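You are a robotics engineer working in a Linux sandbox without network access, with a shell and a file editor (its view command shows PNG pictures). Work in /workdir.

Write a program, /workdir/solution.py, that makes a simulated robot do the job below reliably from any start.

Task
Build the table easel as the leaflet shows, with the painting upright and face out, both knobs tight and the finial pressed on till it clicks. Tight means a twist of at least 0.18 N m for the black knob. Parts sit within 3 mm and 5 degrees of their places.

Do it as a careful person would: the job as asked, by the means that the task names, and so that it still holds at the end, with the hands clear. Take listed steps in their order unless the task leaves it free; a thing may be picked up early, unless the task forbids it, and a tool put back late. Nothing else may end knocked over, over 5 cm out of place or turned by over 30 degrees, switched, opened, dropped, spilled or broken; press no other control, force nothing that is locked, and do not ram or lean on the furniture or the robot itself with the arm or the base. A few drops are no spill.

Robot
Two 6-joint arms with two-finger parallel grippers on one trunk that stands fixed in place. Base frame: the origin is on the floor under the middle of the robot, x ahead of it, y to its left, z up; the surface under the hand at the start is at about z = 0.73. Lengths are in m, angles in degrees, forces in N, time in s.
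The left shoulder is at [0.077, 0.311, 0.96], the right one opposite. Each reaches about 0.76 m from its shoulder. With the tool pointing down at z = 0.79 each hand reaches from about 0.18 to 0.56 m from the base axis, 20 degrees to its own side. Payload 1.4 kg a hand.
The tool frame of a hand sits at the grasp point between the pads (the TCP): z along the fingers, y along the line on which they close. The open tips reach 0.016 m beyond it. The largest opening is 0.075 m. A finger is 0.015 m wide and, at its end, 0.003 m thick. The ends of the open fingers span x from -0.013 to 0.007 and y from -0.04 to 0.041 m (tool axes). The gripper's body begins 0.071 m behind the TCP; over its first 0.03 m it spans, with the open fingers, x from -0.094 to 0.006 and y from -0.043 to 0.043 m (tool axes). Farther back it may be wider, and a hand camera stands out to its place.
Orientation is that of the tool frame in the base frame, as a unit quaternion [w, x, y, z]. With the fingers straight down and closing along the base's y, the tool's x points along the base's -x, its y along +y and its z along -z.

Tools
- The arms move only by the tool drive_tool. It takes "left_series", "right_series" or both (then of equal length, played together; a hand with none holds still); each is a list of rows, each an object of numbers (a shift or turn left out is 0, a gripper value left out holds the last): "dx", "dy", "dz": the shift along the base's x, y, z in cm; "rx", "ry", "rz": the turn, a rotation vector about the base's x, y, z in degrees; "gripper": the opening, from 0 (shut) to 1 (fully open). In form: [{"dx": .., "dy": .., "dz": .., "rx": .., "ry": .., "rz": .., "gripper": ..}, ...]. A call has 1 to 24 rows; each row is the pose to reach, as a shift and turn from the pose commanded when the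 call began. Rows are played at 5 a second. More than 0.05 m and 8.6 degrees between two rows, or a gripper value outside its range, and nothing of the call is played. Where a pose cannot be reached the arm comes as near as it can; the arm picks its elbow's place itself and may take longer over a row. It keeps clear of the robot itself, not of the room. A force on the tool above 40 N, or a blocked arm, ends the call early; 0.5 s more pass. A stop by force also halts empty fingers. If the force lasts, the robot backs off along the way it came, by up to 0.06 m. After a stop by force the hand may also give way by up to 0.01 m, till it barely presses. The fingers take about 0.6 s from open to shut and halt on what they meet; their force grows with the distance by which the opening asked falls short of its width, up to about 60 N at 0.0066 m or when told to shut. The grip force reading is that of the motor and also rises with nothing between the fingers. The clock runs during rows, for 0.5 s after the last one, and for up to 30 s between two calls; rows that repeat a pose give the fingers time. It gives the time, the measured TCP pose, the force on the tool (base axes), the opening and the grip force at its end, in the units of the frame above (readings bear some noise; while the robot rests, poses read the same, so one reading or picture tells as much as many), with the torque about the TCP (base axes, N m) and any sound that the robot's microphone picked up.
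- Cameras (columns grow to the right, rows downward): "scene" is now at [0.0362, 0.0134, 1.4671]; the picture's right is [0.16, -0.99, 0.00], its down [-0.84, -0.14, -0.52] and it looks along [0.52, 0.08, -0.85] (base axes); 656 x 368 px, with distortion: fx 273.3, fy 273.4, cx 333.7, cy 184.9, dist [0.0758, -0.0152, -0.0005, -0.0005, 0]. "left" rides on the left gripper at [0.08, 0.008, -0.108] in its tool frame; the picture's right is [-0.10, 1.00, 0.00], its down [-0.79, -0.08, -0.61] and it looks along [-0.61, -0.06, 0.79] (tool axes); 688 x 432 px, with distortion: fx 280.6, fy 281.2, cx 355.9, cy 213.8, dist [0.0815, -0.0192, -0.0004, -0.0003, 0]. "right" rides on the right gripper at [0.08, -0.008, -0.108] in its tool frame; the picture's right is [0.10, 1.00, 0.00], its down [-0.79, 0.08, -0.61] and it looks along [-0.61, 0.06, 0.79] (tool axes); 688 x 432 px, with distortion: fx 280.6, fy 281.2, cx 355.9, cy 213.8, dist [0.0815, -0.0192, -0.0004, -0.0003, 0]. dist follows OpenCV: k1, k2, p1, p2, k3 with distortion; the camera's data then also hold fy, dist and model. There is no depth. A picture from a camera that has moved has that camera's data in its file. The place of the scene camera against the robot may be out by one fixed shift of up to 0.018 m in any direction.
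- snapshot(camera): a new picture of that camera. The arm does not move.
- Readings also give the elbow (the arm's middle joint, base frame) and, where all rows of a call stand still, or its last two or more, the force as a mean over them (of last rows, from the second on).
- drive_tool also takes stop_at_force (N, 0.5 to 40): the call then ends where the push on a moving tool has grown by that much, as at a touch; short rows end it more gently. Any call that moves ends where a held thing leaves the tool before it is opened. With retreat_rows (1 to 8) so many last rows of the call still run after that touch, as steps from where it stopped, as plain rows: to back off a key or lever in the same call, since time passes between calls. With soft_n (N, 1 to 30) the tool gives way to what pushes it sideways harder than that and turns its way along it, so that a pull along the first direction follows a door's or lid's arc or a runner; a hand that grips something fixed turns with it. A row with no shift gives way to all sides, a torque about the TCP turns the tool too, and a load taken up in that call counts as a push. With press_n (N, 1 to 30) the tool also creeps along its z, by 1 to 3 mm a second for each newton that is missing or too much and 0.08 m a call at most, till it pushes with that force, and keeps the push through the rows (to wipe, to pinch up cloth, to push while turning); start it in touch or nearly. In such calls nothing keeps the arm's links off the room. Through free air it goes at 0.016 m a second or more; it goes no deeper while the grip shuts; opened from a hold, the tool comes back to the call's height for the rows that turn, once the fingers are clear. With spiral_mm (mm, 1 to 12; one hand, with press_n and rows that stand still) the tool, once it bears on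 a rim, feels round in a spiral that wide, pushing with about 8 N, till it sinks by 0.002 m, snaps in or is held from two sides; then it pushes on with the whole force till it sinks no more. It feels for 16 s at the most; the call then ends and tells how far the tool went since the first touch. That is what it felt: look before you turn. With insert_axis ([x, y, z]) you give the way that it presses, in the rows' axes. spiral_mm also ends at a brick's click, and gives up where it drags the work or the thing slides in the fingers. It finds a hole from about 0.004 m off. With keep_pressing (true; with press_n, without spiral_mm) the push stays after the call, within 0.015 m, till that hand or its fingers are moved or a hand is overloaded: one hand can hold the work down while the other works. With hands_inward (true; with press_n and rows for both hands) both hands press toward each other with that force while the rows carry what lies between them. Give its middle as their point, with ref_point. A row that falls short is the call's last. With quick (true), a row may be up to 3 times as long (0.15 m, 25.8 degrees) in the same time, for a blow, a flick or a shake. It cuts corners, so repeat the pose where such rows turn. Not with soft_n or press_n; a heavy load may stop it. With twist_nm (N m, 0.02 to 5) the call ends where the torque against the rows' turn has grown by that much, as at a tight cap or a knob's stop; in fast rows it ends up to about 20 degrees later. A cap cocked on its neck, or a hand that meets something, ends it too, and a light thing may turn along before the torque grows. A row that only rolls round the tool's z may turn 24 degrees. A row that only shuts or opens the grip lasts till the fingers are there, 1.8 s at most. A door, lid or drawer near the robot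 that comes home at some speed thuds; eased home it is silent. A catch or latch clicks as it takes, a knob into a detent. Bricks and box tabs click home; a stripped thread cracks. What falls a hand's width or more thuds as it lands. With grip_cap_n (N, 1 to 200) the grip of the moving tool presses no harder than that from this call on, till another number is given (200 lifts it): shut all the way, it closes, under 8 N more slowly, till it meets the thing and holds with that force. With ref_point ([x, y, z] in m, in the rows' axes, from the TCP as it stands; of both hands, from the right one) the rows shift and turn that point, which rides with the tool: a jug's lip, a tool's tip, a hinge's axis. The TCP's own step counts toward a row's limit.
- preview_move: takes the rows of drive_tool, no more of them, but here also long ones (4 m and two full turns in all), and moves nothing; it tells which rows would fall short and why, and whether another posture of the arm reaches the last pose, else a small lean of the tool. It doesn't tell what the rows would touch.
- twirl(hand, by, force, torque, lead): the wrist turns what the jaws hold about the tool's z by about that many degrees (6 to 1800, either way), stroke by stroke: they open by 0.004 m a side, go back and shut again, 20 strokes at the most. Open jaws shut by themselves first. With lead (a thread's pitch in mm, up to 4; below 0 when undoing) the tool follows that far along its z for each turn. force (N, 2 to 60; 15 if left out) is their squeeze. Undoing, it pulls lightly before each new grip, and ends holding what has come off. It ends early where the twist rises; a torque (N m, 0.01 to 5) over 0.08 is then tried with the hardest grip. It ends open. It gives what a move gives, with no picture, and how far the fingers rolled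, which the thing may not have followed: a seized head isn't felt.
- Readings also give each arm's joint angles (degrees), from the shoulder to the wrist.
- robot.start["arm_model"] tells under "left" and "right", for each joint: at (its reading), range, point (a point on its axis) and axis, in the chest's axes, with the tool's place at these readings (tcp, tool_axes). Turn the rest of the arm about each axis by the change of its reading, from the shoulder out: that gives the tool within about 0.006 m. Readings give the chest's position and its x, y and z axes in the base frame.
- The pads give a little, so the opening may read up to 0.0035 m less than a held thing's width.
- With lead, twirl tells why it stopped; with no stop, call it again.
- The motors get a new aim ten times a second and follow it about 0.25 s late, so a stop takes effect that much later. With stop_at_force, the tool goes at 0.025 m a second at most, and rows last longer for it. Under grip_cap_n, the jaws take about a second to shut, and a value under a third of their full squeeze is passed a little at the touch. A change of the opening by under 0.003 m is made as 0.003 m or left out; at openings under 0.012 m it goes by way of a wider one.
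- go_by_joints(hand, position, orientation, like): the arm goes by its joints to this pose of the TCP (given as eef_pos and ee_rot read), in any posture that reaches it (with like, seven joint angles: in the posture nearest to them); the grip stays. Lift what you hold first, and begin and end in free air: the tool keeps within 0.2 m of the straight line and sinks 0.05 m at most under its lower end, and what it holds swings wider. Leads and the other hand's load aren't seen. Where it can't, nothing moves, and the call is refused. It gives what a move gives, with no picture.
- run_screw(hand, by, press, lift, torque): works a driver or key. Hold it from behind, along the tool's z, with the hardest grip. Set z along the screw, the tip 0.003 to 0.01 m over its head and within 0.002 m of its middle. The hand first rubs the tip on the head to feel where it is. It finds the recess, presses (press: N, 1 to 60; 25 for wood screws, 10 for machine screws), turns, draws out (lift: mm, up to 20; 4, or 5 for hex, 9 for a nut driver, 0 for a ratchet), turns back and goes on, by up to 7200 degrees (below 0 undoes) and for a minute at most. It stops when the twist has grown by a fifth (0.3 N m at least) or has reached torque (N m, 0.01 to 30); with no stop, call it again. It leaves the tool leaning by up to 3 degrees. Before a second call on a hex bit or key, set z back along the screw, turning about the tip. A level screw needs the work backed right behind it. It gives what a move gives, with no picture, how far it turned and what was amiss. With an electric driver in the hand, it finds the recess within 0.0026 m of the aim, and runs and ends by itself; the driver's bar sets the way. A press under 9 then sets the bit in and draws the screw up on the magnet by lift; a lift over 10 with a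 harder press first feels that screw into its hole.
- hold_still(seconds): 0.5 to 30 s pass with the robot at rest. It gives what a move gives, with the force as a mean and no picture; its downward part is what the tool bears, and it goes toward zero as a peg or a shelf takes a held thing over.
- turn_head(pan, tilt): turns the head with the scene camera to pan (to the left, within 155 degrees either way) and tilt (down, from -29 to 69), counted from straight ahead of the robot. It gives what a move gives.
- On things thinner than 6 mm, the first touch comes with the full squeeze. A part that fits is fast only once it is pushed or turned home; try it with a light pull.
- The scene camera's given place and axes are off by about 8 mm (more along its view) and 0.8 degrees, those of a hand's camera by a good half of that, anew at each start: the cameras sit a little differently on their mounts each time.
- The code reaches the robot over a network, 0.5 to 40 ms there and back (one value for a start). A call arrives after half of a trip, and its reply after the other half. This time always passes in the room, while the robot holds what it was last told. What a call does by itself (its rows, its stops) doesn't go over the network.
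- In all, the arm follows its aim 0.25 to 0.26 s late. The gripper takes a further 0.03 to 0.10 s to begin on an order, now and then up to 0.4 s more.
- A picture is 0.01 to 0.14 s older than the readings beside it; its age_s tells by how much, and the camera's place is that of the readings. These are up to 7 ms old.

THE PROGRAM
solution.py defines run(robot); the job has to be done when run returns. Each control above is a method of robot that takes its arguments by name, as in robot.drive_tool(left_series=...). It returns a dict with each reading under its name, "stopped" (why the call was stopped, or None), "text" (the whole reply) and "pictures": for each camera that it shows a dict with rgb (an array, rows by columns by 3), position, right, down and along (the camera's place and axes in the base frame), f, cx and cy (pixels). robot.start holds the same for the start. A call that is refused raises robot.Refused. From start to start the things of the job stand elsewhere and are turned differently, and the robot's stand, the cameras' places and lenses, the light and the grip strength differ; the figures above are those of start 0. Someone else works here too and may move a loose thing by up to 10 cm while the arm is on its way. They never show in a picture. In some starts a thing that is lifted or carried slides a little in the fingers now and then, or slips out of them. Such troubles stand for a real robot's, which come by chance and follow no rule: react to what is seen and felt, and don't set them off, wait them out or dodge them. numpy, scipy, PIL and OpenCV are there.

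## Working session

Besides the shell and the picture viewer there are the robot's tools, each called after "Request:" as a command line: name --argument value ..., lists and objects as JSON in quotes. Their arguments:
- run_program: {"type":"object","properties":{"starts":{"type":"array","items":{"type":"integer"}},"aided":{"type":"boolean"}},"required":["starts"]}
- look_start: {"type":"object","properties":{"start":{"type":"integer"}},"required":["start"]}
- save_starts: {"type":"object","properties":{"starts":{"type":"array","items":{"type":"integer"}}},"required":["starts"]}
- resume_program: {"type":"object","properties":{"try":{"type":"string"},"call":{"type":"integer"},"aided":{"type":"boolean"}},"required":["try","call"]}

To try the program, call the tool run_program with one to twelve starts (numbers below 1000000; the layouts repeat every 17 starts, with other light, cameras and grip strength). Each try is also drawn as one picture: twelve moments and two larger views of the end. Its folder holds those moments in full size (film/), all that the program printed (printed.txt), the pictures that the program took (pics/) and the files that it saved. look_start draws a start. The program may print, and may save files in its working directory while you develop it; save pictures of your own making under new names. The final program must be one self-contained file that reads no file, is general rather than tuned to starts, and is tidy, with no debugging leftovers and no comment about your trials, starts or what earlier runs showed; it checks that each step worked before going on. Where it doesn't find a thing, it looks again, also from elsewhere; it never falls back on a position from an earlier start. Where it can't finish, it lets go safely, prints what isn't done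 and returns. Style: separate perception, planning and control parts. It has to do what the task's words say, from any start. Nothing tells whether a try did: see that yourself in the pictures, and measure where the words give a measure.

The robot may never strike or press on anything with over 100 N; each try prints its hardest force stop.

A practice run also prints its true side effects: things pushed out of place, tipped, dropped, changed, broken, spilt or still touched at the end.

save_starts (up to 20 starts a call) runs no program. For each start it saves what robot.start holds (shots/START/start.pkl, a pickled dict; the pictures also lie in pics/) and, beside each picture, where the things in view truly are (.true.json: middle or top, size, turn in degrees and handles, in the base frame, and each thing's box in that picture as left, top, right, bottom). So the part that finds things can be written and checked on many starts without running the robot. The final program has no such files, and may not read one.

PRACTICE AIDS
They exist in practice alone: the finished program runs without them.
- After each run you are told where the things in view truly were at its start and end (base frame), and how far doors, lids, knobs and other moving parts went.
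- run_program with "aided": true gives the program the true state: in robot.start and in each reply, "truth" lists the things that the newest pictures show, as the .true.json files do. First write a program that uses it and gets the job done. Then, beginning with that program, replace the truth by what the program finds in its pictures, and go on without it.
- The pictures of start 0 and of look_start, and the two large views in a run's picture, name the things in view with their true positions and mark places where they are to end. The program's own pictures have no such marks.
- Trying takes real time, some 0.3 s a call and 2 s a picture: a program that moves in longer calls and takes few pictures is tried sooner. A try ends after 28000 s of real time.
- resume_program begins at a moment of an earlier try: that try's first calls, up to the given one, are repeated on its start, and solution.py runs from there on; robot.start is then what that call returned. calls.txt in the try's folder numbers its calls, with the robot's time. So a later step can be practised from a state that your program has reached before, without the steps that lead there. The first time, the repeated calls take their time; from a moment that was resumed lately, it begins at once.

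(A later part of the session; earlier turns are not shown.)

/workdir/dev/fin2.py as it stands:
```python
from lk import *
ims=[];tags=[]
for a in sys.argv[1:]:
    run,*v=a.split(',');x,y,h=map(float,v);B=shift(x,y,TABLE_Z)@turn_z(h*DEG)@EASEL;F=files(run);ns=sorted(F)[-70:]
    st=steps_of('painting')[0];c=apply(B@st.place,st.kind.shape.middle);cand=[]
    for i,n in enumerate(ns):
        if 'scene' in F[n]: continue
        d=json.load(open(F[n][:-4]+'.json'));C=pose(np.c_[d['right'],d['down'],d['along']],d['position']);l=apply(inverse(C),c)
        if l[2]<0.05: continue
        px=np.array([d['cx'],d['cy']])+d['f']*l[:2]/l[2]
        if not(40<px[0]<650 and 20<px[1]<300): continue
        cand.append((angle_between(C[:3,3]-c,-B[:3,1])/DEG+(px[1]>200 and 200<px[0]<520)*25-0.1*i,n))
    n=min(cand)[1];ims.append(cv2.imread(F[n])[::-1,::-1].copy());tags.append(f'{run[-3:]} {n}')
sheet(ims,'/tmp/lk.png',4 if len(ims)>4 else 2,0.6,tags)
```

```bash
cd /workdir/dev; python fin2.py 047_start117,0.383,0.148,-169 047_start118,0.428,0.032,-168 047_start119,0.389,0.089,165; cp /tmp/lk.png /tmp/lk_a.png; python fin.py 047_start117,0.383,0.148,-169 047_start118,0.428,0.032,-168 047_start119,0.389,0.089,165; cp /tmp/lk.png /tmp/lk_b.png; cat src/f2_view.py
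```

```text
# ======================================================================
# Perception, part 4: matching the belief to a picture
# ======================================================================

# A small part before a dark hole may look as if it had pivoted between the pads, so only a match this good counts for that.
PIVOT_MERIT = 0.76


@dataclass(eq=False)
class Fit:
    """A match of some nodes to a picture, not yet taken into the covariance."""
    values: list
    change: np.ndarray
    slope: np.ndarray
    information: np.ndarray
    surprise: float
    edge_share: dict
    colour_share: dict
    amount: dict
    edges: Samples

    def holds(self, node, strict=False):
        """Whether the picture shows the node there. Clear edges make up for colours lost in glare."""
        amount, merit = (9, 0.6) if strict else (5, 0.52)
        glares = self.amount[node] > 12 and self.edge_share[node] > 0.78
        return self.amount[node] >= amount and self.merit(node) > merit and (glares or self.colour_share[node] > 0.35)

    def is_exact(self, thing):
        """A peg in its hole looks much like the walnut behind it, so its depth only counts where an end is clear."""
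        if not (thing.place and thing.kind.name == "peg"):
            return True
        at_end = (self.edges.owner == list(self.amount).index(thing)) & (np.abs(self.edges.local[:, 2]) > 22.4 * MM)
        return self.edges.support[at_end].sum() > 0.12 * (View.edge_weights(self.edges)[at_end].sum() + 2)

    def merit(self, node):
        return 0.65 * self.edge_share[node] + 0.35 * self.colour_share[node]

    @property
    def worth(self):
        return sum(math.sqrt(amount) * (self.merit(node) - 0.3) for node, amount in self.amount.items()) - 0.02 * self.surprise

    def lead_over(self, rival):
        """How strongly the picture speaks for this fit against another, by the edges that they do not share."""
        return (self.edges.support[unshared(self.edges, rival.edges)].sum()
                - rival.edges.support[unshared(rival.edges, self.edges)].sum())


def unshared(edges, others):
    """Which samples of some edges have no like among those of others."""
    mine, theirs = (np.c_[each.pixel, 8 * each.normal * each.normal[:, :1]] for each in (edges, others))
    return cKDTree(theirs).query(mine)[0] > 3


class View:
    """A picture together with the camera that took it."""

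    def __init__(self, world, picture, camera):
        self.world, self.picture, self.camera = world, picture, camera
        self.random = np.random.default_rng(0)
        self.aim()

    def aim(self, shake=spread(0.1, 0.02)):
        self.world.put(self.world.lens, self.camera.pose, shake, self.camera)

    @property
    def pose(self):
        return self.world.lens.pose

    def scene(self):
        """The nodes, and their (shape, pose in the camera's axes) pairs."""
        back = inverse(self.pose)
        items = [(thing, thing.shape, thing.pose) for thing in self.world.things if thing.known]
        for hand in self.world.hands.values():
            items += [(hand, shape, T) for shape, T in arm_shapes(hand.frames, hand.opening, LINK_SHAPES)
                      if shape is not CAMERA_SHAPE or hand.camera is not self.camera]
        return [node for node, _, _ in items], [(shape, back @ T) for _, shape, T in items]

    def render(self, nodes, spacing=4.0):
        """The visible edge and skin samples of the nodes, with `owner` counting in `nodes`."""
        owners, placed = self.scene()
        wanted = [i for i, node in enumerate(owners) if node in nodes and placed[i][0].trust.any()]
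        wanted = [i for i in wanted if isinstance(owners[i], Thing) or placed[i][0] in FINGER_SHAPES.values()]
        edges = visible_edges(self.picture, placed, wanted, self.pose[2, :3], spacing)
        skin = visible_skin(self.picture, placed, wanted, edges)
        to_node = np.array([inverse(node.pose) @ self.pose for node in nodes])
        for samples in (edges, skin):
            samples.owner = np.array([nodes.index(owners[i]) for i in samples.owner], int)
            samples.local = transform_each(to_node[samples.owner], samples.point)
        return edges, skin

    def follow(self, samples, nodes):
        """Moves the samples' pixels to the present belief; gives their change per step of their node (n x 2 x 6)."""
        back = inverse(self.pose)
        T = np.array([back @ node.pose for node in nodes])[samples.owner]
        samples.point = transform_each(T, samples.local)
        samples.pixel = self.picture.project(samples.point)
        by_shift = self.picture.pixel_slopes(samples.point) @ T[:, :3, :3]
        return np.concatenate([by_shift, np.cross(samples.local[:, None], by_shift)], 2)

    def slopes(self, nodes):
        return np.array([self.world.slope(node, self.world.lens) for node in nodes])

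    @staticmethod
    def edge_weights(edges):
        """Many samples on one edge tell little more than a few."""
        _, which, count = np.unique(edges.line, return_inverse=True, return_counts=True)
        return edges.trust / np.sqrt(1 + count[which] / 5)

    def edge_noise(self, edges):
        """The variance of a found edge, in pixels, from the picture and from the model."""
        return 0.3 ** 2 + (0.3 * MM * self.picture.focal[0] / edges.point[:, 2]) ** 2

    def promise(self, nodes):
        """The covariance that a good match of the nodes would leave."""
        edges, _ = self.render(nodes)
        if len(edges) < 5:
            return self.world.cov
        rows = np.einsum("ni,nij->nj", edges.normal, self.follow(edges, nodes))
        weight = (edges.owner == np.arange(len(nodes))[:, None]) * self.edge_weights(edges)
        weight = 0.6 * weight ** 2 / self.edge_noise(edges) * (weight.sum(1, keepdims=True) > 6.5)
        information = block_diag(*((rows.T * weight[:, None]) @ rows))
        return self.narrowed(self.slopes(nodes).reshape(len(information), -1), information)

    def narrowed(self, slope, information):
        shared = self.world.cov @ slope.T
        gain = np.linalg.solve(np.eye(len(slope)) + information @ slope @ shared, information)
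        covariance = self.world.cov - shared @ gain @ shared.T
        return (covariance + covariance.T) / 2

    def guesses(self, nodes, edges, skin, count=3):
        """Changes of the state, within its doubt, that bring the nodes onto their likeness in the picture."""
        weight = np.r_[self.edge_weights(edges), np.zeros(len(skin))]
        for k in range(len(nodes)):
            mine = np.flatnonzero(skin.owner == k)
            weight[len(edges) + mine] = 0.6 * weight[:len(edges)][edges.owner == k].sum() / max(len(mine), 8)
        layer = np.r_[direction_of(edges.normal), DIRECTIONS + skin.colour]
        samples = Samples(**{key: np.concatenate([getattr(edges, key), getattr(skin, key)]) for key in ("local", "owner")})
        use = self.random.permutation(len(samples))[:320]
        samples, layer, weight = samples.pick(use), layer[use], (weight[use] / weight[use].sum()).astype(np.float32)
        variances, axes = np.linalg.eigh(self.world.cov)
        root = axes * np.sqrt(np.maximum(variances, 0))
        moves = self.follow(samples, nodes) @ (self.slopes(nodes) @ root)[samples.owner]
        _, sizes, modes = np.linalg.svd((moves * np.sqrt(weight)[:, None, None]).reshape(-1, len(root)), full_matrices=False)
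        sizes = sizes[:max(1, min(7, np.sum(sizes > 0.6)))]
        if sizes[0] < 0.8:
            return [np.zeros(len(root))]
        modes = modes[:len(sizes)].T
        moves = (moves @ modes).reshape(-1, len(sizes)).T.astype(np.float32)
        slacks = [s for s in (8, 4, 2, 1) if s == 1 or np.prod(np.maximum(2.5 * sizes / s, 1)) > 25]
        best, width = np.zeros((1, len(sizes))), np.full(len(sizes), 1.3)
        for slack in [slacks[0]] + slacks + [1, 0]:
            tries = np.r_[best, best[self.random.integers(len(best), size=1500)] + width * self.random.normal(size=(1500, len(sizes)))]
            pixels = samples.pixel.astype(np.float32) + (tries.astype(np.float32) @ moves).reshape(len(tries), -1, 2)
            score = self.picture.evidence_at(self.picture.index_of(pixels), layer, slack) @ weight - 0.003 * np.sum(tries ** 2, 1)
            best = tries[distinct(tries * sizes, score, max(slack, 1) * 0.8, 14 if slack > 1 else 6)]
            width = np.minimum(max(slack, 1) * 0.6 / sizes, 0.8)
        apart = distinct(best * sizes, -np.arange(len(best)), 2.5, count)
        return list(best[apart] @ (root @ modes).T)

    def settle(self, nodes, change, scales):
        """Starts from a change of the state and draws the nodes' edges onto those of the picture."""
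        world, before = self.world, self.world.values()
        world.correct(change)
        edges, skin = self.render(nodes)
        weight = self.edge_weights(edges) ** 2
        member = (edges.owner == np.arange(len(nodes))[:, None]).astype(float)
        for scale in scales:
            rows = np.einsum("ni,nij->nj", edges.normal, self.follow(edges, nodes))
            miss, quality = nearest_edges(self.picture, edges, scale)
            w = member * weight * quality / self.edge_noise(edges) / (1 + (miss / (0.7 * scale)) ** 2) ** 2 / max(1, scale / 1.5) ** 2
            information = block_diag(*((rows.T * w[:, None]) @ rows))
            slope = self.slopes(nodes).reshape(6 * len(nodes), -1)
            shared = world.cov @ slope.T
            pull = np.linalg.solve(np.eye(len(slope)) + information @ slope @ shared,
                                   ((w * miss) @ rows).ravel() + information @ slope @ change)
            world.correct(shared @ pull - change)
            change = shared @ pull
        self.follow(edges, nodes)
        self.follow(skin, nodes)
        miss, quality = nearest_edges(self.picture, edges, 1.0)
        weight = member * self.edge_weights(edges)
        close = quality * np.exp(-0.5 * miss ** 2 / (0.8 ** 2 + (0.4 * MM * self.picture.focal[0] / edges.point[:, 2]) ** 2))
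        edges.support, coloured = self.edge_weights(edges) * (close - 0.45), self.picture.colour_agreement(skin)
        fit = Fit(world.values(), change, slope, information, float(pull @ slope @ change),
                  dict(zip(nodes, weight @ close / (weight.sum(1) + 1e-9))),
                  {node: (coloured[skin.owner == k].sum() + 0.6) / (np.sum(skin.owner == k) + 1) for k, node in enumerate(nodes)},
                  dict(zip(nodes, weight.sum(1))), edges)
        world.restore(before)
        return fit

    def best_fit(self, nodes):
        edges, skin = self.render(nodes)
        if len(edges) < 5:
            return None
        scales = (3, 2, 1.5, 1) if len(nodes) > 1 else (2, 1.5, 1, 1)
        return max((self.settle(nodes, guess, scales) for guess in self.guesses(nodes, edges, skin)), key=lambda fit: fit.worth)

    def accept(self, fit):
        self.world.restore(fit.values)
        self.world.cov = self.narrowed(fit.slope, fit.information)

    def own_blur(self, thing):
        """By how many pixels the thing's own doubt, apart from the camera's, may move it."""
        own = np.sqrt(np.diag(self.world.cov[thing.slot, thing.slot]))
        distance = np.linalg.norm(thing.middle - self.pose[:3, 3])
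        return (own[:3].max() + own[3:].max() * thing.shape.radius / 2) * self.picture.focal[0] / distance

    def block_own_hand(self):
        """Keeps the camera's own fingers from passing for anything else."""
        owners, placed = self.scene()
        own = [pair for node, pair in zip(owners, placed) if node is self.camera.parent]
        self.picture.block(own[:3])

    def match_fingers(self):
        fit = self.best_fit([self.camera.parent])
        if fit and fit.edge_share[self.camera.parent] > 0.5:
            self.accept(fit)

    def amounts(self, things):
        """How much of each thing is in view."""
        edges = self.render(things)[0] if things else None
        return dict(zip(things, np.bincount(edges.owner, self.edge_weights(edges), len(things)))) if things else {}

    def match(self, things, strict=False):
        """Updates the belief from these things. Gives the merit of each one in view: 0 if it is not as believed."""
        amount = self.amounts(things)
        things = sorted((thing for thing in things if amount[thing] >= 5), key=amount.get, reverse=True)
        found = dict.fromkeys(things, 0.0)
        fit = self.best_fit(things) if len(things) > 1 else None
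        sure = [thing for thing in things if fit and fit.holds(thing, strict) and fit.is_exact(thing)]
        sure = [thing for thing in sure if self.own_blur(thing) < 2.5] or sure[:1]
        if sure:
            self.accept(fit if sure == things else self.settle(sure, fit.change, (1.5, 1)))
            found.update({thing: fit.merit(thing) for thing in sure})
        for thing in things:
            if not found[thing]:
                fit = self.best_fit([thing])
                if fit and fit.holds(thing, strict):
                    found[thing] = fit.merit(thing)
                    if fit.is_exact(thing):
                        self.accept(fit)
                elif not fit or fit.amount[thing] < 5:
                    del found[thing]
        return found

    def match_loosely(self, merits, loose, least=0.0):
        """Tries to beat the merits of some things, with more doubt about some nodes. That doubt only stays if it helps."""
        values, covariance, amount = self.world.values(), self.world.cov.copy(), self.amounts(list(merits))
        grips = {thing: thing.local for thing in merits if thing.holder and thing.kind.is_round}
        for node in loose:
            self.world.loosen(node, node.surprises)
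        found = self.match(list(merits), strict=True)
        if any(found.values()):
            found.update(self.match([thing for thing in found if not found[thing]]))
        gain = sum(amount[thing] * (found.get(thing, 0.0) - max(merits[thing], least) - 0.05) for thing in merits)
        pivoted = [thing for thing, grip in grips.items() if np.linalg.norm(step_between(grip, thing.local)[3:]) > 14 * DEG]
        if gain > 0 and all(found.get(thing, 0.0) > PIVOT_MERIT for thing in pivoted):
            return found
        self.world.restore(values)
        self.world.cov = covariance
        return merits

    def fits_at(self, thing, motions, covariance):
        """The best fit of a thing after each of some motions in its own axes, give or take a covariance; None if little is in view."""
        world, fits = self.world, []
        values, before = world.values(), world.cov
        for motion in motions:
            world.cov = before.copy()
            world.relabel(thing, motion)
            world.loosen(thing, covariance)
            fit = self.best_fit([thing])
            fits.append(fit if fit and fit.amount[thing] >= 9 else None)
            world.restore(values)
        world.cov = before
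        return fits

    def merits_at(self, thing, motions, covariance):
        return np.array([fit.merit(thing) if fit else 0.0 for fit in self.fits_at(thing, motions, covariance)])

    def match_pivoted(self, thing):
        """Tries a held part at other angles between the pads; gives its merit, or 0."""
        pads = inverse(thing.local) @ shift(z=7 * MM)
        motions = [pads @ turn_y(angle * DEG) @ inverse(pads) for angle in (-50, -32, -16, 16, 32, 50)]
        merits = self.merits_at(thing, motions, thing.slipping(3, 4))
        note("  pivoted", thing.kind.name, merits.round(2))  # DEV
        if merits.max() < (PIVOT_MERIT if thing.kind.is_round else 0.68):
            return 0.0
        self.world.relabel(thing, motions[merits.argmax()])
        self.world.loosen(thing, thing.slipping(3, 4))
        return self.match([thing]).get(thing, 0.0)

    def landscape_leads(self, painting):
        """The painting's leads over its other ways: the field is far less blue than the sky, and the back is plain."""
        skin, ways = self.render([painting])[1], painting.kind.ways_round
        skin = skin.pick(np.abs(skin.local[:, 1]) > 7.5 * MM)
        _, green, blue = np.log(self.picture.rgb.reshape(-1, 3)[self.picture.index_of(skin.pixel)] + 8.0).T
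        low, high = ((green - blue)[side * (skin.local[:, 2] - 55 * MM) > 20 * MM] for side in (-1, 1))
        if min(len(low), len(high)) < 5:
            return 0.0
        shown = np.clip((np.median(low) - np.median(high)) / 0.6, -1, 1)
        misses = np.abs(shown - (ways[:, 1, 1] * skin.local[0, 1] < 0) * ways[:, 2, 2]) - 0.01 * ways[:, 2, 2]
        return 2 * CLEAR_LEAD * (misses[1:] - misses[0])

    def edge_leads(self, thing, covariance):
        own, *rivals = self.fits_at(thing, thing.kind.ways_round, covariance)
        leads = np.array([own.lead_over(rival) if own and rival else 0.0 for rival in rivals])
        return leads * [bool(winner and winner.holds(thing)) for winner in np.where(leads > 0, own, rivals)]

    def telling(self, thing):
        """How much is in view that tells a thing from its other ways round."""
        local, (own, skin), amounts = thing.local, self.render([thing]), []
        if thing.kind.name == "painting":
            return min(np.sum(skin.colour == COLOURS.index(colour)) for colour in ("sky", "field"))
        for way in thing.other_ways:
            thing.local = local @ way
            rival = self.render([thing])[0]
            amounts.append(sum(self.edge_weights(a)[unshared(a, b)].sum()
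                               for a, b in ((own, rival), (rival, own)) if len(a) and len(b)))
        thing.local = local
        return np.mean(np.sqrt(amounts)) ** 2

    def turn_right_way_round(self, thing):
        """Tells whether the picture shows a thing another way round than believed, and if so mends the belief."""
        size = np.ptp(thing.shape.skin, axis=0)
        turns = np.minimum(7 * MM / np.maximum(np.roll(size, 1), np.roll(size, 2)) / DEG, 8)
        doubt = spread_at(np.eye(4), shift(*thing.shape.heart), spread(2, turns))
        leads = self.landscape_leads(thing) if thing.kind.name == "painting" else self.edge_leads(thing, doubt)
        note("  leads", thing.kind.name, np.round(leads, 1)) if np.any(leads) else None  # DEV
        thing.leads = np.where(np.abs(leads) > np.abs(thing.leads), leads, thing.leads)
        if thing.leads.min() > -CLEAR_LEAD:
            return False
        self.world.relabel(thing, thing.kind.ways_round[1 + thing.leads.argmin()])
        self.world.loosen(thing, doubt)
        self.match([thing])
        thing.leads[:] = 0
        return True

    def check(self, things):
        """Like match, but allows for a thing that was nudged and for a camera that is not quite where it is believed."""
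        self.block_own_hand()
        found = self.match([thing for thing in things if thing.known])
        amount = self.amounts([thing for thing in found if thing.holder is not self.camera.parent])
        missed = sorted((thing for thing in amount if not found[thing]), key=amount.get, reverse=True)
        if 2 * sum(amount[thing] for thing in missed) > sum(amount.values()):
            found.update(self.match_loosely({thing: found[thing] for thing in amount}, [self.camera.parent, missed[0].root]))
        for thing in sorted(found, key=lambda thing: -thing.shape.radius):
            if not found[thing]:
                found.update(self.match([thing]))
            if found[thing] < (0.8 if thing.holder else 0.6):
                group = {each: found[each] for each in found if thing in (each, each.parent)}
                found.update(self.match_loosely(group, [thing], 0.0 if thing.parent or thing.kind.lies_flat else 0.65))
            if not (found[thing] or thing.guided) and thing.holder is self.camera.parent is not None:
                found[thing] = self.match_pivoted(thing)
        return found


def distinct(points, score, gap, count, among=None):
    """The indices of the best points that lie at least `gap` apart."""
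    order, chosen = np.argsort(-score)[:among or 60 * count], []
    while len(order) and len(chosen) < count:
        chosen.append(order[0])
        order = order[np.linalg.norm(points[order] - points[order[0]], axis=1) > gap]
    return chosen
```

View /tmp/lk_a.png

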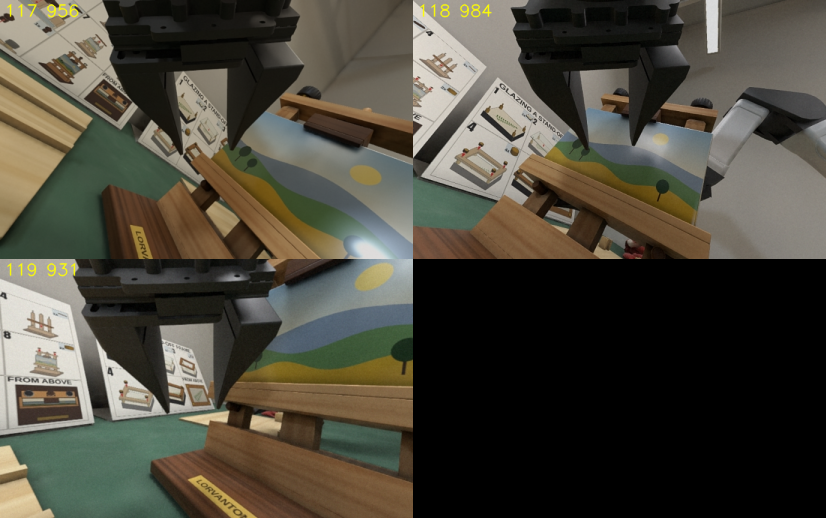

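View /tmp/lk_b.png

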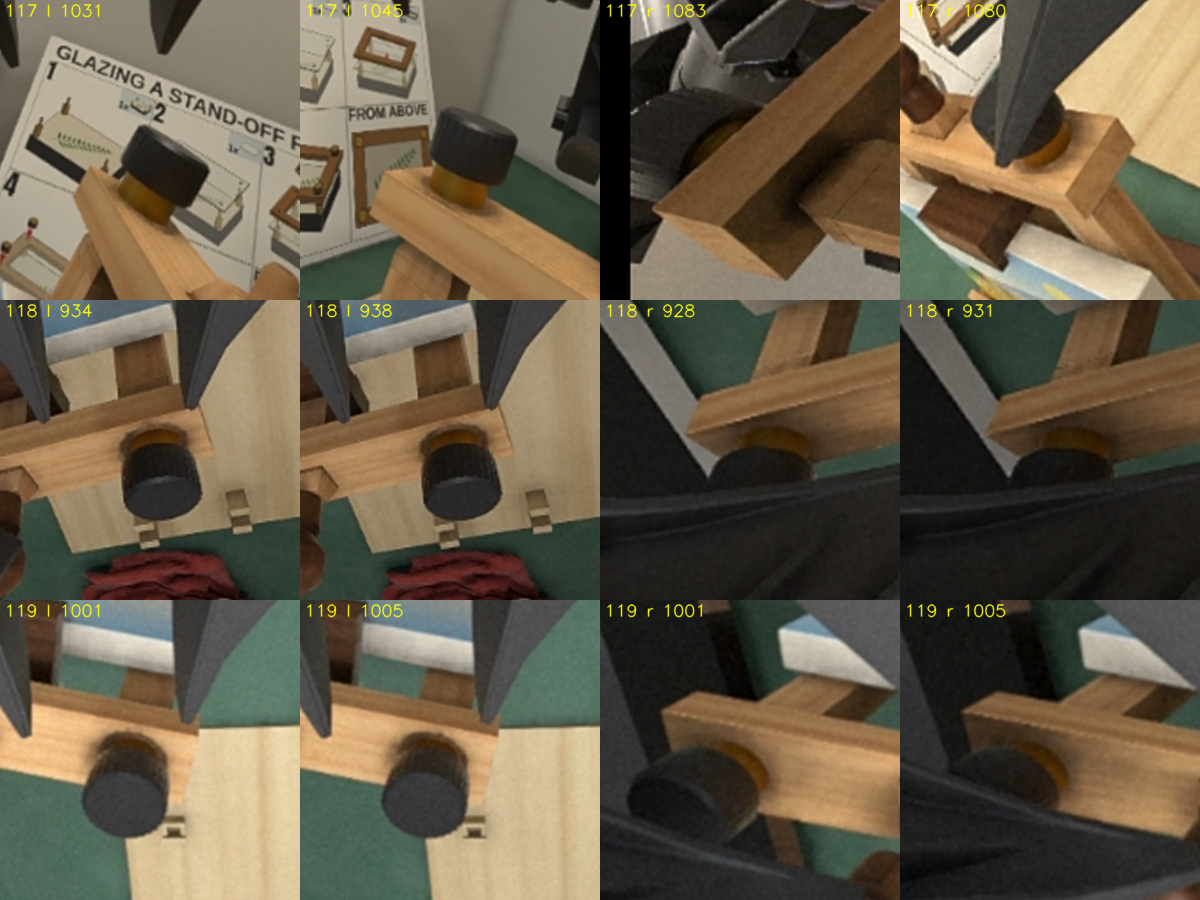

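```bash
cd /workdir/dev; cp -r src /tmp/src_final_v2; cat src/c3_steps.py; sed -n 1,433p src/j_routes.py
```

```text
# ======================================================================
# The leaflet: which part goes where, in the easel's axes
# ======================================================================

@dataclass(eq=False)
class Step:
    """A part comes from direction `out`; its `tips` meet the `hosts`, and `travel` later it is let go at `release`."""
    name: str
    kind: Kind
    place: np.ndarray
    hosts: tuple = ()
    travel: float = 0.0
    tips: np.ndarray = None
    out: np.ndarray = None
    release: np.ndarray = None

    def lifted(self, height):
        return shift(*self.out * height) @ (self.place if self.release is None else self.release)


def leaflet():
    steps = [Step("base", KINDS["base"], inverse(EASEL))]

    def add(name, place, hosts, travel, tips=((0, 0, 0),), out=Z):
        steps.append(Step(name, KINDS[name.split()[-1]], place, tuple(hosts), travel * MM, np.multiply(tips, MM), out))
        return steps[-1]

    sides = {"left": -PITCH, "right": PITCH}
    mast = add("mast", at_mm(z=-32), steps[:1], 32)
    uprights = [add(f"{side} upright", at_mm(x, 0, -32), steps[:1], 32) for side, x in sides.items()]
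    for (side, x), upright in zip(sides.items(), uprights):
        add(f"{side} peg", at_mm(x, 0, 22) @ turn_x(-90 * DEG), [upright], 32, [(0, 0, 24)], -Y)
    ledge = add("ledge", at_mm(z=27), uprights, 193, [(x, 0, 0) for x in sides.values()])
    painting = add("painting", at_mm(0, -16, 41), [ledge], 7, [(-85, -8, 0), (85, -8, 0)])
    painting.release = at_mm(0, -25, 41) @ turn_x(10 * DEG) @ at_mm(0, 8, 0)
    add("holder", at_mm(z=151), [mast], 69)
    add("rail", at_mm(z=194), uprights, 31, [(x, 0, -7) for x in sides.values()])
    for (side, x), upright in zip(sides.items(), uprights):
        add(f"{side} collar", at_mm(x, 0, 205.5), [upright], 17, [(0, 0, -4.5)])
    for (side, x), upright in zip(sides.items(), uprights):
        add(f"{side} knob", at_mm(x, 0, 210), [upright], 8)
    add("finial", at_mm(z=209), [mast], 11)
    return steps


STEPS = leaflet()


def steps_of(*names):
    return [step for step in STEPS if step.kind.name in names]
# ======================================================================
# Planning, part 3: which hand takes a part how, and whether it has to change hands
# ======================================================================

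BACK_OFF = 40 * MM
STAND_OFF = 22 * MM
TAKING_SLACK = 12 * MM
LEAVING_SLACK = 7 * MM
SCOOP_OPENING = 32 * MM
DEAD_END, TIGHT_FIT = 18.0, 10.0
SPOTS_LOW, SPOTS_HIGH = (0.24, -0.44, TABLE_Z), (0.52, 0.44, TABLE_Z)
SHOVES, RUN_UP, SHOVE_LAG = (35 * MM, 130 * MM), 12 * MM, 8 * MM
FINGERTIP, TIP_CORNER = shift(z=15 * MM), np.array([6, 2.75, 16.2]) * MM


@dataclass(eq=False)
class Berth:
    """Where a part is taken or put: its pose (or several), the shift that brings it clear, extra costs, and the force it takes.

    If the part may pivot between the pads by some angles, the hand had better have room for that.
    """
    pose: np.ndarray
    clear: np.ndarray
    slack: float
    weigh: object = None
    force: float = 0.0
    pivots: tuple = ()
    grasps: dict = None

    @property
    def stations(self):
        """The tool's way: (motion in the room, motion in its own axes, slack of the fingers). The first three are its ends."""
        count = math.ceil(np.linalg.norm(self.clear) / 0.03)
        return ([(np.eye(4), shift(z=-back), self.slack) for back in (0, BACK_OFF)]
                + [(shift(*self.clear * k / count), np.eye(4), 0.0) for k in range(count, -1, -1)]
                + [(np.eye(4), shift(z=-BACK_OFF / 2), self.slack)])


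@dataclass(eq=False)
class Route:
    """The grasp to begin with, and the part's next pose: its goal, a meeting with the other hand, or the table.

    For a shove or a scoop, the poses are those through which the tool goes.
    """
    cost: float
    hand: Hand
    grasp: Grasps
    then: str
    pose: np.ndarray
    next_grasp: Grasps = None


def resting(T, kind, slack=TAKING_SLACK):
    """The berth of a part that lies somewhere. No finger goes under it."""
    return Berth(T, Z * (0.045 if kind.name == "painting" else 0.03), slack,
                 lambda tools, cost: np.where(np.abs(tools[..., 2, 1]) < 0.5, cost, np.inf))


def shoved(thing, point, way):
    """The poses through which a part goes, roughly, when a point of it is pushed along the table."""
    poses = [thing.pose]
    for k in range(4):
        here = point + k * way / 4
        arm = (here - apply(poses[-1], thing.shape.middle)) * (1, 1, 0)
        angle = np.cross(arm, way / 4)[2] / (arm @ arm + thing.shape.radius ** 2 / 4)
        poses.append(shift(*here + way / 4) @ turn_z(angle) @ shift(*-here) @ poses[-1])
    return np.array(poses)


def stroke_lengths(cost):
    """For each spin of a round part, how many further ones, clockwise, are workable too."""
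    workable, length = np.isfinite(cost), np.zeros(cost.shape, int)
    for k in range(1, 14):
        workable = workable & np.isfinite(np.roll(cost, k, axis=-2))
        length += workable
    return length


def goal_of(step, easel):
    """The berth at which a step's part is let go."""
    out = easel[:3, :3] @ step.out

    def weigh(tools, cost):
        slant = 1 - np.abs(tools[..., :3, :3] @ unit(TOOL_OFFSET) @ out)
        if step.kind.name == "knob":
            length = stroke_lengths(cost)
            return np.where(length >= 4, cost + 10 / np.maximum(length, 1) + slant, np.inf)
        return cost + 3 * slant if step.kind.name in ("peg", "finial") else cost

    return Berth(easel @ step.lifted(0), out * (step.travel + STAND_OFF), LEAVING_SLACK, weigh,
                 25.0 * (step.kind.name == "finial"), (-7 * DEG, 7 * DEG) * (step.kind.name == "peg"))


def room_cost(room):
    return 0.9 * np.exp(-room / (12 * DEG))


def gap_cost(gap):
    return 1.2 * np.exp(-gap / (2.5 * MM))


def cheapest(routes):
    return min((route for route in routes if route), key=lambda route: route.cost, default=None)


class RoutePlanner(MotionPlanner):
    def __init__(self, world):
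        super().__init__(world)
        self.failures = []

    def dislike(self, hand, tools):
        """An extra cost for poses of the tool near those at which the hand has failed."""
        cost = np.zeros(len(tools))
        for failed in (tool for who, tool in self.failures if who is hand):
            apart = (tools - failed)[:, :3] / (0.5, 0.5, 0.5, 15 * MM)
            cost += 4 * np.exp(-np.sum(apart ** 2, (1, 2)))
        return np.minimum(cost, 7.5)

    def rate(self, hand, kind, grasps, berth, space, tight=np.inf):
        """The cost of working at the berth, per pose of it, look-alike pose and grasp. With no margin, add `tight`."""
        tools = berth.pose[..., None, None, :, :] @ kind.alike()[:, None] @ grasps.tool
        flat, width = tools.reshape(-1, 4, 4), np.broadcast_to(grasps.width, tools.shape[:-2]).ravel()
        stations = berth.stations
        room, gap = np.full((2, len(flat)), np.inf)
        live = np.arange(len(flat))
        for before, after, _ in stations[:3]:
            postures = hand.rough_joints(before @ flat[live] @ after)
            room[live] = np.minimum(room[live], joint_room(postures))
            if berth.force:
                aims = postures + torques_for(hand.name, postures, berth.pose[:3, 3], -berth.force * unit(berth.clear)) / STIFFNESS
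                room[live] = np.minimum(room[live], joint_room(aims) + 3 * DEG)
            live = live[room[live] > (0.5 if tight < np.inf else 4) * DEG]
        for every, (before, after, slack) in itertools.product((7, 1), stations):
            for across in np.unique(width[live]):
                some = live[width[live] == across]
                frames = hand.frames_for(before @ flat[some] @ after)
                balls = hand_balls(min(across + slack, FULL_OPENING))[::-every]
                gap[some] = np.minimum(gap[some], space.clearance(arm_balls(frames, balls), 0.012))
            live = live[gap[live] > (-1.5 if tight < np.inf else 1.0) * MM]
        cost = np.full(len(flat), np.inf)
        cost[live] = room_cost(room[live]) + gap_cost(gap[live]) + self.dislike(hand, flat[live])
        for angle in berth.pivots:
            pivoted = place_balls(flat[live] @ turn_y(angle), hand_balls(width.max()))
            cost[live] += np.clip(1 - space.clearance(pivoted, 3 * MM) / (3 * MM), 0, 3)
        cost = np.where((room > 4 * DEG) & (gap > MM), cost, cost + tight).reshape(tools.shape[:-2])
        return berth.weigh(tools, cost) if berth.weigh else cost

    def takers(self, thing, space):
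        """For each hand, the grasps by which it can take the part where it lies, or the one it has."""
        if thing.holder:
            grasp = Grasps(inverse(thing.local)[None], np.array([thing.width]), np.zeros(1))
            return {hand: grasp.pick(slice(int(hand is thing.holder))) for hand in self.world.hands.values()}
        grasps, alike, found = grasps_of(thing.kind), thing.kind.alike(), {}
        for hand in self.world.hands.values():
            cost = self.rate(hand, thing.kind, grasps, resting(thing.pose, thing.kind), space)
            if np.isfinite(cost).sum() < 40:
                narrow = resting(thing.pose, thing.kind, LEAVING_SLACK)
                cost = np.minimum(cost, 1.5 + self.rate(hand, thing.kind, grasps, narrow, space))
            found[hand] = Grasps(alike[cost.argmin(0)] @ grasps.tool, grasps.width, None).costing(grasps.cost + cost.min(0))
        return found

    def opening_round(self, hand, thing, tool, width):
        """How wide to open the fingers for a grasp: less where there is little room."""
        balls = arm_balls(hand.frames_for(thing.pose @ tool), hand_balls(width + TAKING_SLACK))
        return width + (LEAVING_SLACK if self.space(without=thing).clearance(balls) < 0.3 * MM else TAKING_SLACK)

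    def entry_posture(self, hand, tool):
        """The posture from which the fingers go straight round a part: far enough back for their tips to be clear of it."""
        backs = BACK_OFF + np.arange(5) * 10 * MM
        postures = hand.joints_to_reach(np.array([tool @ shift(z=-back) for back in backs]))
        postures = postures[:1 + np.cumprod(joint_room(postures[1:]) > 3 * DEG).sum()]
        if len(postures) == 1:
            return postures[0]
        gaps = self.clearance(hand, postures, self.space(arm=self.world.other(hand)))
        return postures[np.argmax(np.minimum(gaps, 10 * MM) - 0.1 * backs[:len(postures)])]

    def finishers(self, kind, goal, space):
        """For each hand, the grasps by which it can put the part at the goal."""
        if goal.grasps is None:
            grasps = grasps_of(kind)
            goal.grasps = {hand: grasps.costing(grasps.cost + self.rate(hand, kind, grasps, goal, space, TIGHT_FIT).min(0))
                           for hand in self.world.hands.values()}
        return goal.grasps

    def direct(self, hand, kind, grasps, goal, space, tight):
        if not len(grasps):
            return None
        cost = self.rate(hand, kind, grasps, goal, space, tight) + grasps.cost
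        like, best = np.unravel_index(cost.argmin(), cost.shape)
        if np.isfinite(cost.min()):
            return Route(cost.min(), hand, grasps.pick([best]), "goal", goal.pose @ kind.alike()[like])

    @functools.cache
    def meeting_postures(self, hand):
        """Postures that put a hand where the other one can come, too."""
        postures = self.random.uniform(JOINT_LOW, JOINT_HIGH, (400000, 6))
        postures = postures[(joint_room(postures) > 14 * DEG) & (np.abs(postures[:, 0] - 25 * DEG) < 65 * DEG)]
        x, y, z = tool_at(hand.name, postures)[:, :3, 3].T
        return postures[(np.abs(x - 0.4) < 0.16) & (np.abs(y) < 0.25) & (np.abs(z - 1.0) < 0.17)][:2500]

    def by_other_hand(self, giver, kind, gives, takes, space):
        """The best way to pass the part from one hand to the other."""
        taker, drawn_back = self.world.other(giver), shift(z=-BACK_OFF)
        if not len(gives) or not len(takes):
            return None
        postures = self.meeting_postures(giver)
        postures = postures[space.clearance(arm_balls(giver.frames_at(postures), hand_balls(0.05)[::-3]), 0.05) > 2.5 * LEEWAY]
        tools = giver.frames_at(postures)[:, 6]
        own_room = np.minimum(joint_room(postures), joint_room(giver.rough_joints(tools @ drawn_back)))
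        gives, takes = gives.variety(24), takes.variety(60).moved(kind.alike(30 * DEG))
        options = []
        for a, (give, width, cost) in enumerate(zip(gives.tool, gives.width, gives.cost)):
            hand = Space(hand_shapes(give, width + LEAVING_SLACK))
            gap = np.array([hand.clearance(place_balls(takes.tool, hand_balls(across + TAKING_SLACK)), 0.02, table=False)
                            for across in (takes.width.min(), takes.width.max())]).min(0)
            fitting = takes.costing(np.where(gap > 4 * MM, takes.cost + np.exp(-gap / (8 * MM)), np.inf)).variety(10)
            for b, take in enumerate(fitting.tool):
                second = tools @ inverse(give) @ take
                room = np.minimum(own_room, joint_room(taker.rough_joints(second)))
                live = np.flatnonzero(room > 7 * DEG)
                room = np.minimum(room[live], joint_room(taker.rough_joints(second[live] @ drawn_back)))
                live, room = live[room > 7 * DEG], room[room > 7 * DEG]
                total = cost + fitting.cost[b] + room_cost(room) + 2 * (tools[live, 2, 3] - 0.85) + self.dislike(taker, second[live])
                options += [(total[k], a, fitting.pick([b]), live[k]) for k in np.argsort(total)[:4]]
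        for cost, a, take, k in sorted(options, key=lambda option: option[0])[:120]:
            part = tools[k] @ inverse(gives.tool[a])
            frames = taker.frames_for(part @ take.tool @ np.array([np.eye(4), drawn_back]))
            first = arm_shapes(giver.frames_at(postures[k]), gives.width[a])
            balls = arm_balls(frames, hand_balls(FULL_OPENING))
            if (min(space.clearance(balls, 0.05).min(), space.clearance(place_balls(part, kind.balls), 0.05)) > 2 * LEEWAY
                    and Space(first[2:4]).clearance(arm_balls(frames, BODY_BALLS)).min() > 12 * MM
                    and Space(first[4:]).clearance(balls).min() > 6 * MM):
                return Route(cost + 2.0, giver, gives.pick([a]), "other hand", part, take)

    def passers(self, hand, kind, finishes, space):
        """The grasps from which a hand can pass the part on to some grasps of the other one."""
        grasps = grasps_of(kind).variety(70)
        routes = [self.by_other_hand(hand, kind, grasps.pick([k]), finishes, space) for k in range(len(grasps))]
        return grasps.costing(np.array([route.cost if route else np.inf for route in routes]))

    def free_spots(self, kind, space, count):
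        """Poses in which the part could lie on the bare table."""
        spots = np.array([shift(*spot) @ turn_z(yaw) @ kind.rests[int(rest * kind.steady)] for *spot, yaw, rest in
                          self.random.uniform((*SPOTS_LOW, 0, 0), (*SPOTS_HIGH, 2 * math.pi, 1), (30 * count, 5))])
        return spots[space.clearance(place_balls(spots, kind.balls), table=False) > 0.02][:count]

    def by_table(self, kind, takers, finishers, space):
        """The best way to put the part down so that it can be taken anew, if possible by one of the finishers."""
        spots = self.free_spots(kind, space, 30 if kind.is_round else 150)
        if not len(spots):
            return None
        berth, onward, routes = resting(spots, kind), np.full(len(spots), DEAD_END), []
        for hand, grasps in finishers.items():
            if len(grasps):
                grasps = grasps.variety(20)
                onward = np.minimum(onward, (self.rate(hand, kind, grasps, berth, space) + grasps.cost).min((1, 2)))
        for hand, grasps in takers.items():
            if len(grasps):
                grasps = grasps.variety(20)
                cost = self.rate(hand, kind, grasps, berth, space) + grasps.cost + onward[:, None, None]
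                spot, like, best = np.unravel_index(cost.argmin(), cost.shape)
                if np.isfinite(cost.min()):
                    routes.append(Route(cost.min() + 1.5, hand, grasps.pick([best]), "table", spots[spot] @ kind.alike()[like]))
        return cheapest(routes)

    def anyhow(self, thing, space, count=4000):
        """A way to let go of a held part just over the bare table, however it is turned."""
        hand, spots = thing.holder, self.random.uniform(SPOTS_LOW, SPOTS_HIGH, (count, 3))
        tools = frame(0.6 * self.random.normal(size=(count, 3)) - Z, self.random.normal(size=(count, 3)), spots)
        tools = tools @ shift(*-apply(thing.local, thing.shape.middle))
        balls = place_balls(tools, self.body(hand))
        tools[:, 2, 3] += TABLE_Z + 4 * MM - np.min(balls[..., 2] - balls[..., 3], 1)
        tools = tools[joint_room(hand.rough_joints(np.array([tools, shift(z=0.03) @ tools]))).min(0) > 7 * DEG]
        balls = arm_balls(hand.frames_for(tools), self.body(hand))
        poses = tools[(space.clearance(balls, table=False) > LEEWAY) & (space.clearance(balls) > 3 * MM)] @ thing.local
        return cheapest(Route(2 * DEAD_END + apply(T, thing.shape.middle)[2], hand, None, "anyhow", T) for T in poses)

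    def scoops(self, hand, thing, T, space, count):
        """Routes by which the lower finger can slide under an edge of the painting, if it lies at T, and raise that edge."""
        if thing.kind.name != "painting" or abs(T[2, 1]) < 0.5:
            return []
        up, half = np.sign(T[2, 1]) * Y, np.ptp(thing.shape.corners, axis=0) / 2
        inward = self.random.choice(np.array([X, -X, Z, -Z]), count)
        along = np.cross(up, inward) * self.random.choice((-1, 1), (count, 1))
        aside, tilt, depth = self.random.uniform((-0.7, 0, 6.5 * MM), (0.7, 34 * DEG, 16 * MM), (count, 3)).T[..., None]
        rim, ahead = thing.shape.middle + (aside * along - inward) * half, inward * np.cos(tilt) - up * np.sin(tilt)
        over_pad = (up * np.cos(tilt) + inward * np.sin(tilt)) * SCOOP_OPENING / 2
        tools = np.repeat(T @ frame(ahead, along, rim - up * half + over_pad + (depth - TIP_CORNER[2]) * ahead)[:, None], 5, 1)
        level = unit(inward @ T[:3, :3].T * (1, 1, 0))
        start = -(depth + RUN_UP) * level
        rise = 2 * np.abs(inward) @ half[:, None] * (inward - ahead) @ T[:3, :3].T + SHOVE_LAG * level
        tools[..., :3, 3] += np.stack([start + 0.03 * Z, start, SHOVE_LAG / 2 * level, rise, rise + resting(T, thing.kind).clear], 1)
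        room = joint_room(hand.rough_joints(tools)).min(1)
        live = np.flatnonzero((room > 4 * DEG) & (np.abs(np.arcsin(-tools[:, 0, 2, 2]) - 31 * DEG) < 7 * DEG))
        balls = hand_balls(SCOOP_OPENING)
        tip_gap, gap = (space.clearance(arm_balls(hand.frames_for(tools[live]), some)).min(1)
                        for some in (balls, balls[balls[:, 2] < -MM]))
        awkwardness = (np.abs(aside) + 2 * tilt + 15 * MM / depth)[live, 0]
        cost = room_cost(room[live]) + gap_cost(gap) + awkwardness + self.dislike(hand, tools[live, 2])
        grasps = Grasps(frame(inward, along, rim + (depth - TIP_CORNER[2]) * inward), np.full(count, 2 * half[1]), np.zeros(count))
        return [Route(cost[k], hand, grasps.pick(live[[k]]), "scoop", tools[live[k], :4])
                for k in np.flatnonzero((tip_gap > 0) & (gap > 2 * MM))]

    def pushes(self, hand, thing, space, by_hook, count=24000):
        """Pairs of the tool's poses between which the shut fingertips can push at a side of the part, or drag it by a hole."""
        outward = unit((thing.middle - hand.shoulder.pose[:3, 3]) * (1, 1, 0))
        aside = self.random.normal(size=(2, count, 3)) * (1, 1, 0)
        if by_hook:
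            points = self.random.choice(apply(thing.pose, np.multiply(thing.kind.hooks, MM)), count)
            ways = unit(0.7 * aside[0] - outward)
        else:
            points, normals = apply(thing.pose, thing.shape.skin), thing.shape.skin_normal @ thing.pose[:3, :3].T
            highest = min(points[:, 2].max() - 4 * MM, points[:, 2].min() + 18 * MM)
            spot = self.random.choice(np.flatnonzero((np.abs(normals[:, 2]) < 0.5) & (points[:, 2] < highest)), count)
            ways = -unit(normals[spot] * (1, 1, 0))
            points = points[spot] - RUN_UP * ways
        slant = self.random.uniform(0, 1.6, (count, 1)) * outward + 0.35 * aside[1]
        tools = frame(slant - Z, self.random.normal(size=(count, 3)), points) @ inverse(FINGERTIP)
        own, live = Space([(thing.shape, shift(z=-13 * MM * by_hook) @ thing.pose)]), np.arange(count)
        live = live[joint_room(hand.rough_joints(tools)) > 4 * DEG][:2500]
        for height in (0.0, 0.03):
            live = live[own.clearance(place_balls(shift(z=height) @ tools[live], hand_balls(0.0)), 0.01) > 2.5 * MM][:600]
        lengths = self.random.uniform(SHOVES[0], SHOVES[1] if by_hook else 1.5 * SHOVES[0], (len(live), 1))
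        tools = np.repeat(tools[live, None], 9, 1)
        tools[..., :3, 3] += np.linspace(0, (lengths + SHOVE_LAG) * ways[live], 9, axis=1)
        tools = np.concatenate([shift(z=0.03) @ tools[:, [0, -1]], tools], 1)
        tools = tools[joint_room(hand.rough_joints(tools)).min(1) > 4 * DEG]
        return tools[space.clearance(arm_balls(hand.frames_for(tools), hand_balls(0.0)), 0.01).min(1) > 2.5 * MM][:, [2, -1]]

    def promise_of(self, hand, thing, poses, space):
        """How much a shove through some poses would help a hand to take a part; None if it would not, or if it is blocked.

        The fallen painting may push small parts aside, but has to stay on a board, for it cannot be scooped off the bare table.
        """
        is_painting, end, shoulder = thing.kind.name == "painting", apply(poses[-1], thing.shape.middle), hand.shoulder.pose[:3, 3]
        if is_painting:
            space = Space([(each.shape, each.pose) for each in self.world.things if each.root.kind.lies_flat], space.clutter)
        gaps = space.clearance(place_balls(shift(z=4 * MM) @ poses, thing.kind.balls), table=False)
        if gaps.min() < min(gaps[0], 0) - 1.5 * MM:
            return None
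        if is_painting:
            is_borne = space.clearance(np.array([[*end[:2], TABLE_Z + 3 * MM, 0]]), table=False) < -2 * MM
            choices, nearer = is_borne and len(self.scoops(hand, thing, poses[-1], space, 4000)), -np.linalg.norm(end - thing.middle)
        else:
            choices = np.isfinite(self.rate(hand, thing.kind, sample_of(thing.kind), resting(poses[-1], thing.kind), space)).sum()
            nearer = np.linalg.norm(thing.middle - shoulder) - np.linalg.norm(end - shoulder)
        return 10 * nearer + math.log(1 + choices) if choices > 2 or nearer > 10 * MM else None

    def by_shove(self, thing, space):
        """The best way to push or drag a part that no hand can take toward a place where one can."""
        routes = []
        for hand, by_hook in itertools.product(self.world.hands.values(), {False, bool(thing.kind.hooks)}):
            pushes = self.pushes(hand, thing, space, by_hook)
            tips, costs = (pushes @ FINGERTIP)[..., :3, 3], self.dislike(hand, pushes[:, 0]) + 2 * pushes[:, 0, 2, 2]
            for k in distinct(tips.reshape(-1, 6), -costs, 15 * MM, 50):
                way = tips[k, 1] - tips[k, 0]
                outcome = shoved(thing, tips[k, 0] + RUN_UP * unit(way), way - SHOVE_LAG * unit(way))
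                promise = self.promise_of(hand, thing, outcome, space)
                if promise is not None:
                    routes.append(Route(DEAD_END + costs[k] - promise, hand, None, "shove", pushes[k]))
        return cheapest(routes)

    def last_resort(self, thing, space):
        if thing.holder:
            return self.anyhow(thing, space)
        scoops = [route for hand in self.world.hands.values() for route in self.scoops(hand, thing, thing.pose, space, 12000)]
        return cheapest(scoops) or self.by_shove(thing, space)

    def indirect(self, kind, takers, onward, space):
        """The best way from some grasps to some others, both given for each hand."""
        return cheapest([self.by_table(kind, takers, onward, space)] + [
            self.by_other_hand(hand, kind, grasps, onward[self.world.other(hand)], space)
            for hand, grasps in takers.items() if kind.passable])

    def route(self, thing, goal):
        """The best way to get the part from where it is to the goal, or None."""
        kind, space = thing.kind, self.space(without=thing)
        takers = self.takers(thing, space)
        if not any(map(len, takers.values())):
            return self.last_resort(thing, space)
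        best = cheapest(self.direct(hand, kind, grasps, goal, space, 0 if thing.holder else TIGHT_FIT)
                        for hand, grasps in takers.items())
        if best is None or best.cost > (8.5 if thing.holder else 4.5):
            finishers = self.finishers(kind, goal, space)
            best = cheapest([best, self.indirect(kind, takers, finishers, space)])
            if kind.passable and (best is None or best.cost > TIGHT_FIT + 2):
                passers = {hand: self.passers(hand, kind, finishers[self.world.other(hand)], space) for hand in takers}
                best = cheapest([best, self.indirect(kind, takers, passers, space)])
        return best or self.last_resort(thing, space)

    def best_finisher(self, thing):
        """The hand that can best work on a part that sits in the easel, the tool's pose in the part's axes, and the width."""
        goal, space = goal_of(thing.place, self.world.one("base").pose @ EASEL), self.space(without=thing)
        goal.clear = thing.pose[:3, 3] - goal.pose[:3, 3]
        grasps, routes = grasps_of(thing.kind), []
        for hand in self.world.hands.values():
            as_it_sits = self.rate(hand, thing.kind, grasps, Berth(thing.pose, -goal.clear, LEAVING_SLACK), space).min(0)
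            routes.append(self.direct(hand, thing.kind, grasps.pick(np.isfinite(as_it_sits)), goal, space, np.inf))
        best = cheapest(routes)
        if best is None:
            raise OutOfReach(thing)
        return best.hand, inverse(goal.pose) @ best.pose @ best.grasp.tool[0], best.grasp.width[0]

    def best_nudge(self, thing, way, count=6000):
        """The hand whose shut fingertips can best push a part by a shift in its own axes, and the tool's pose there at the touch."""
        toward, end = unit(way), min(np.multiply(thing.kind.ends, MM), key=way.dot)
        tools = frame(toward + unit(self.random.normal(size=(count, 3))), self.random.normal(size=(count, 3)))
        ahead = toward @ tools[:, :3, :3]
        inner = (TIP_CORNER - 1.5 * MM) * np.tanh(ahead / (0.15, 0.15, 0.001))
        leading = inner + ahead * np.sum(np.abs(ahead) * TIP_CORNER - ahead * inner, 1, keepdims=True)
        tools[:, :3, 3] = end - transform_each(tools, leading)
        own_gap = Space([(thing.shape, shift(*3 * MM * toward))]).clearance(place_balls(tools, hand_balls(0.0)), table=False)
        tools, space, routes = tools[own_gap > 2 * MM], self.space(without=thing), []
        stations = np.stack([thing.pose @ shift(*offset) @ tools for offset in (-RUN_UP * toward, way / 2, way + 2 * MM * toward)], 1)
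        stations = np.concatenate([stations[:, :1] @ shift(z=-BACK_OFF * t) for t in (1, 0.5)] + [stations], 1)
        for hand in self.world.hands.values():
            room = joint_room(hand.rough_joints(stations)).min(1)
            live = np.flatnonzero(room > 4 * DEG)[:600]
            gap = space.clearance(arm_balls(hand.frames_for(stations[live]), hand_balls(0.0)), 0.015).min(1)
            head_on = tools[live, :3, 2] @ toward
            cost = room_cost(room[live]) + gap_cost(gap / 2) - 0.5 * head_on + self.dislike(hand, thing.pose @ tools[live])
            routes += [Route(cost[k], hand, None, "nudge", tools[live[k]]) for k in np.flatnonzero(gap > 1.5 * MM)]
        if not routes:
            raise OutOfReach(thing)
        return cheapest(routes).hand, cheapest(routes).pose

    def easiest(self, things, goal):
        """That one of some like parts which is the easiest to get to the goal, and its route."""
        routes = {thing: self.route(thing, goal) for thing in things}
        best = cheapest(routes.values())
        if best is None:
            raise Missing(things[0], "seems to be out of reach")
        return next(thing for thing in things if routes[thing] is best), best
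```

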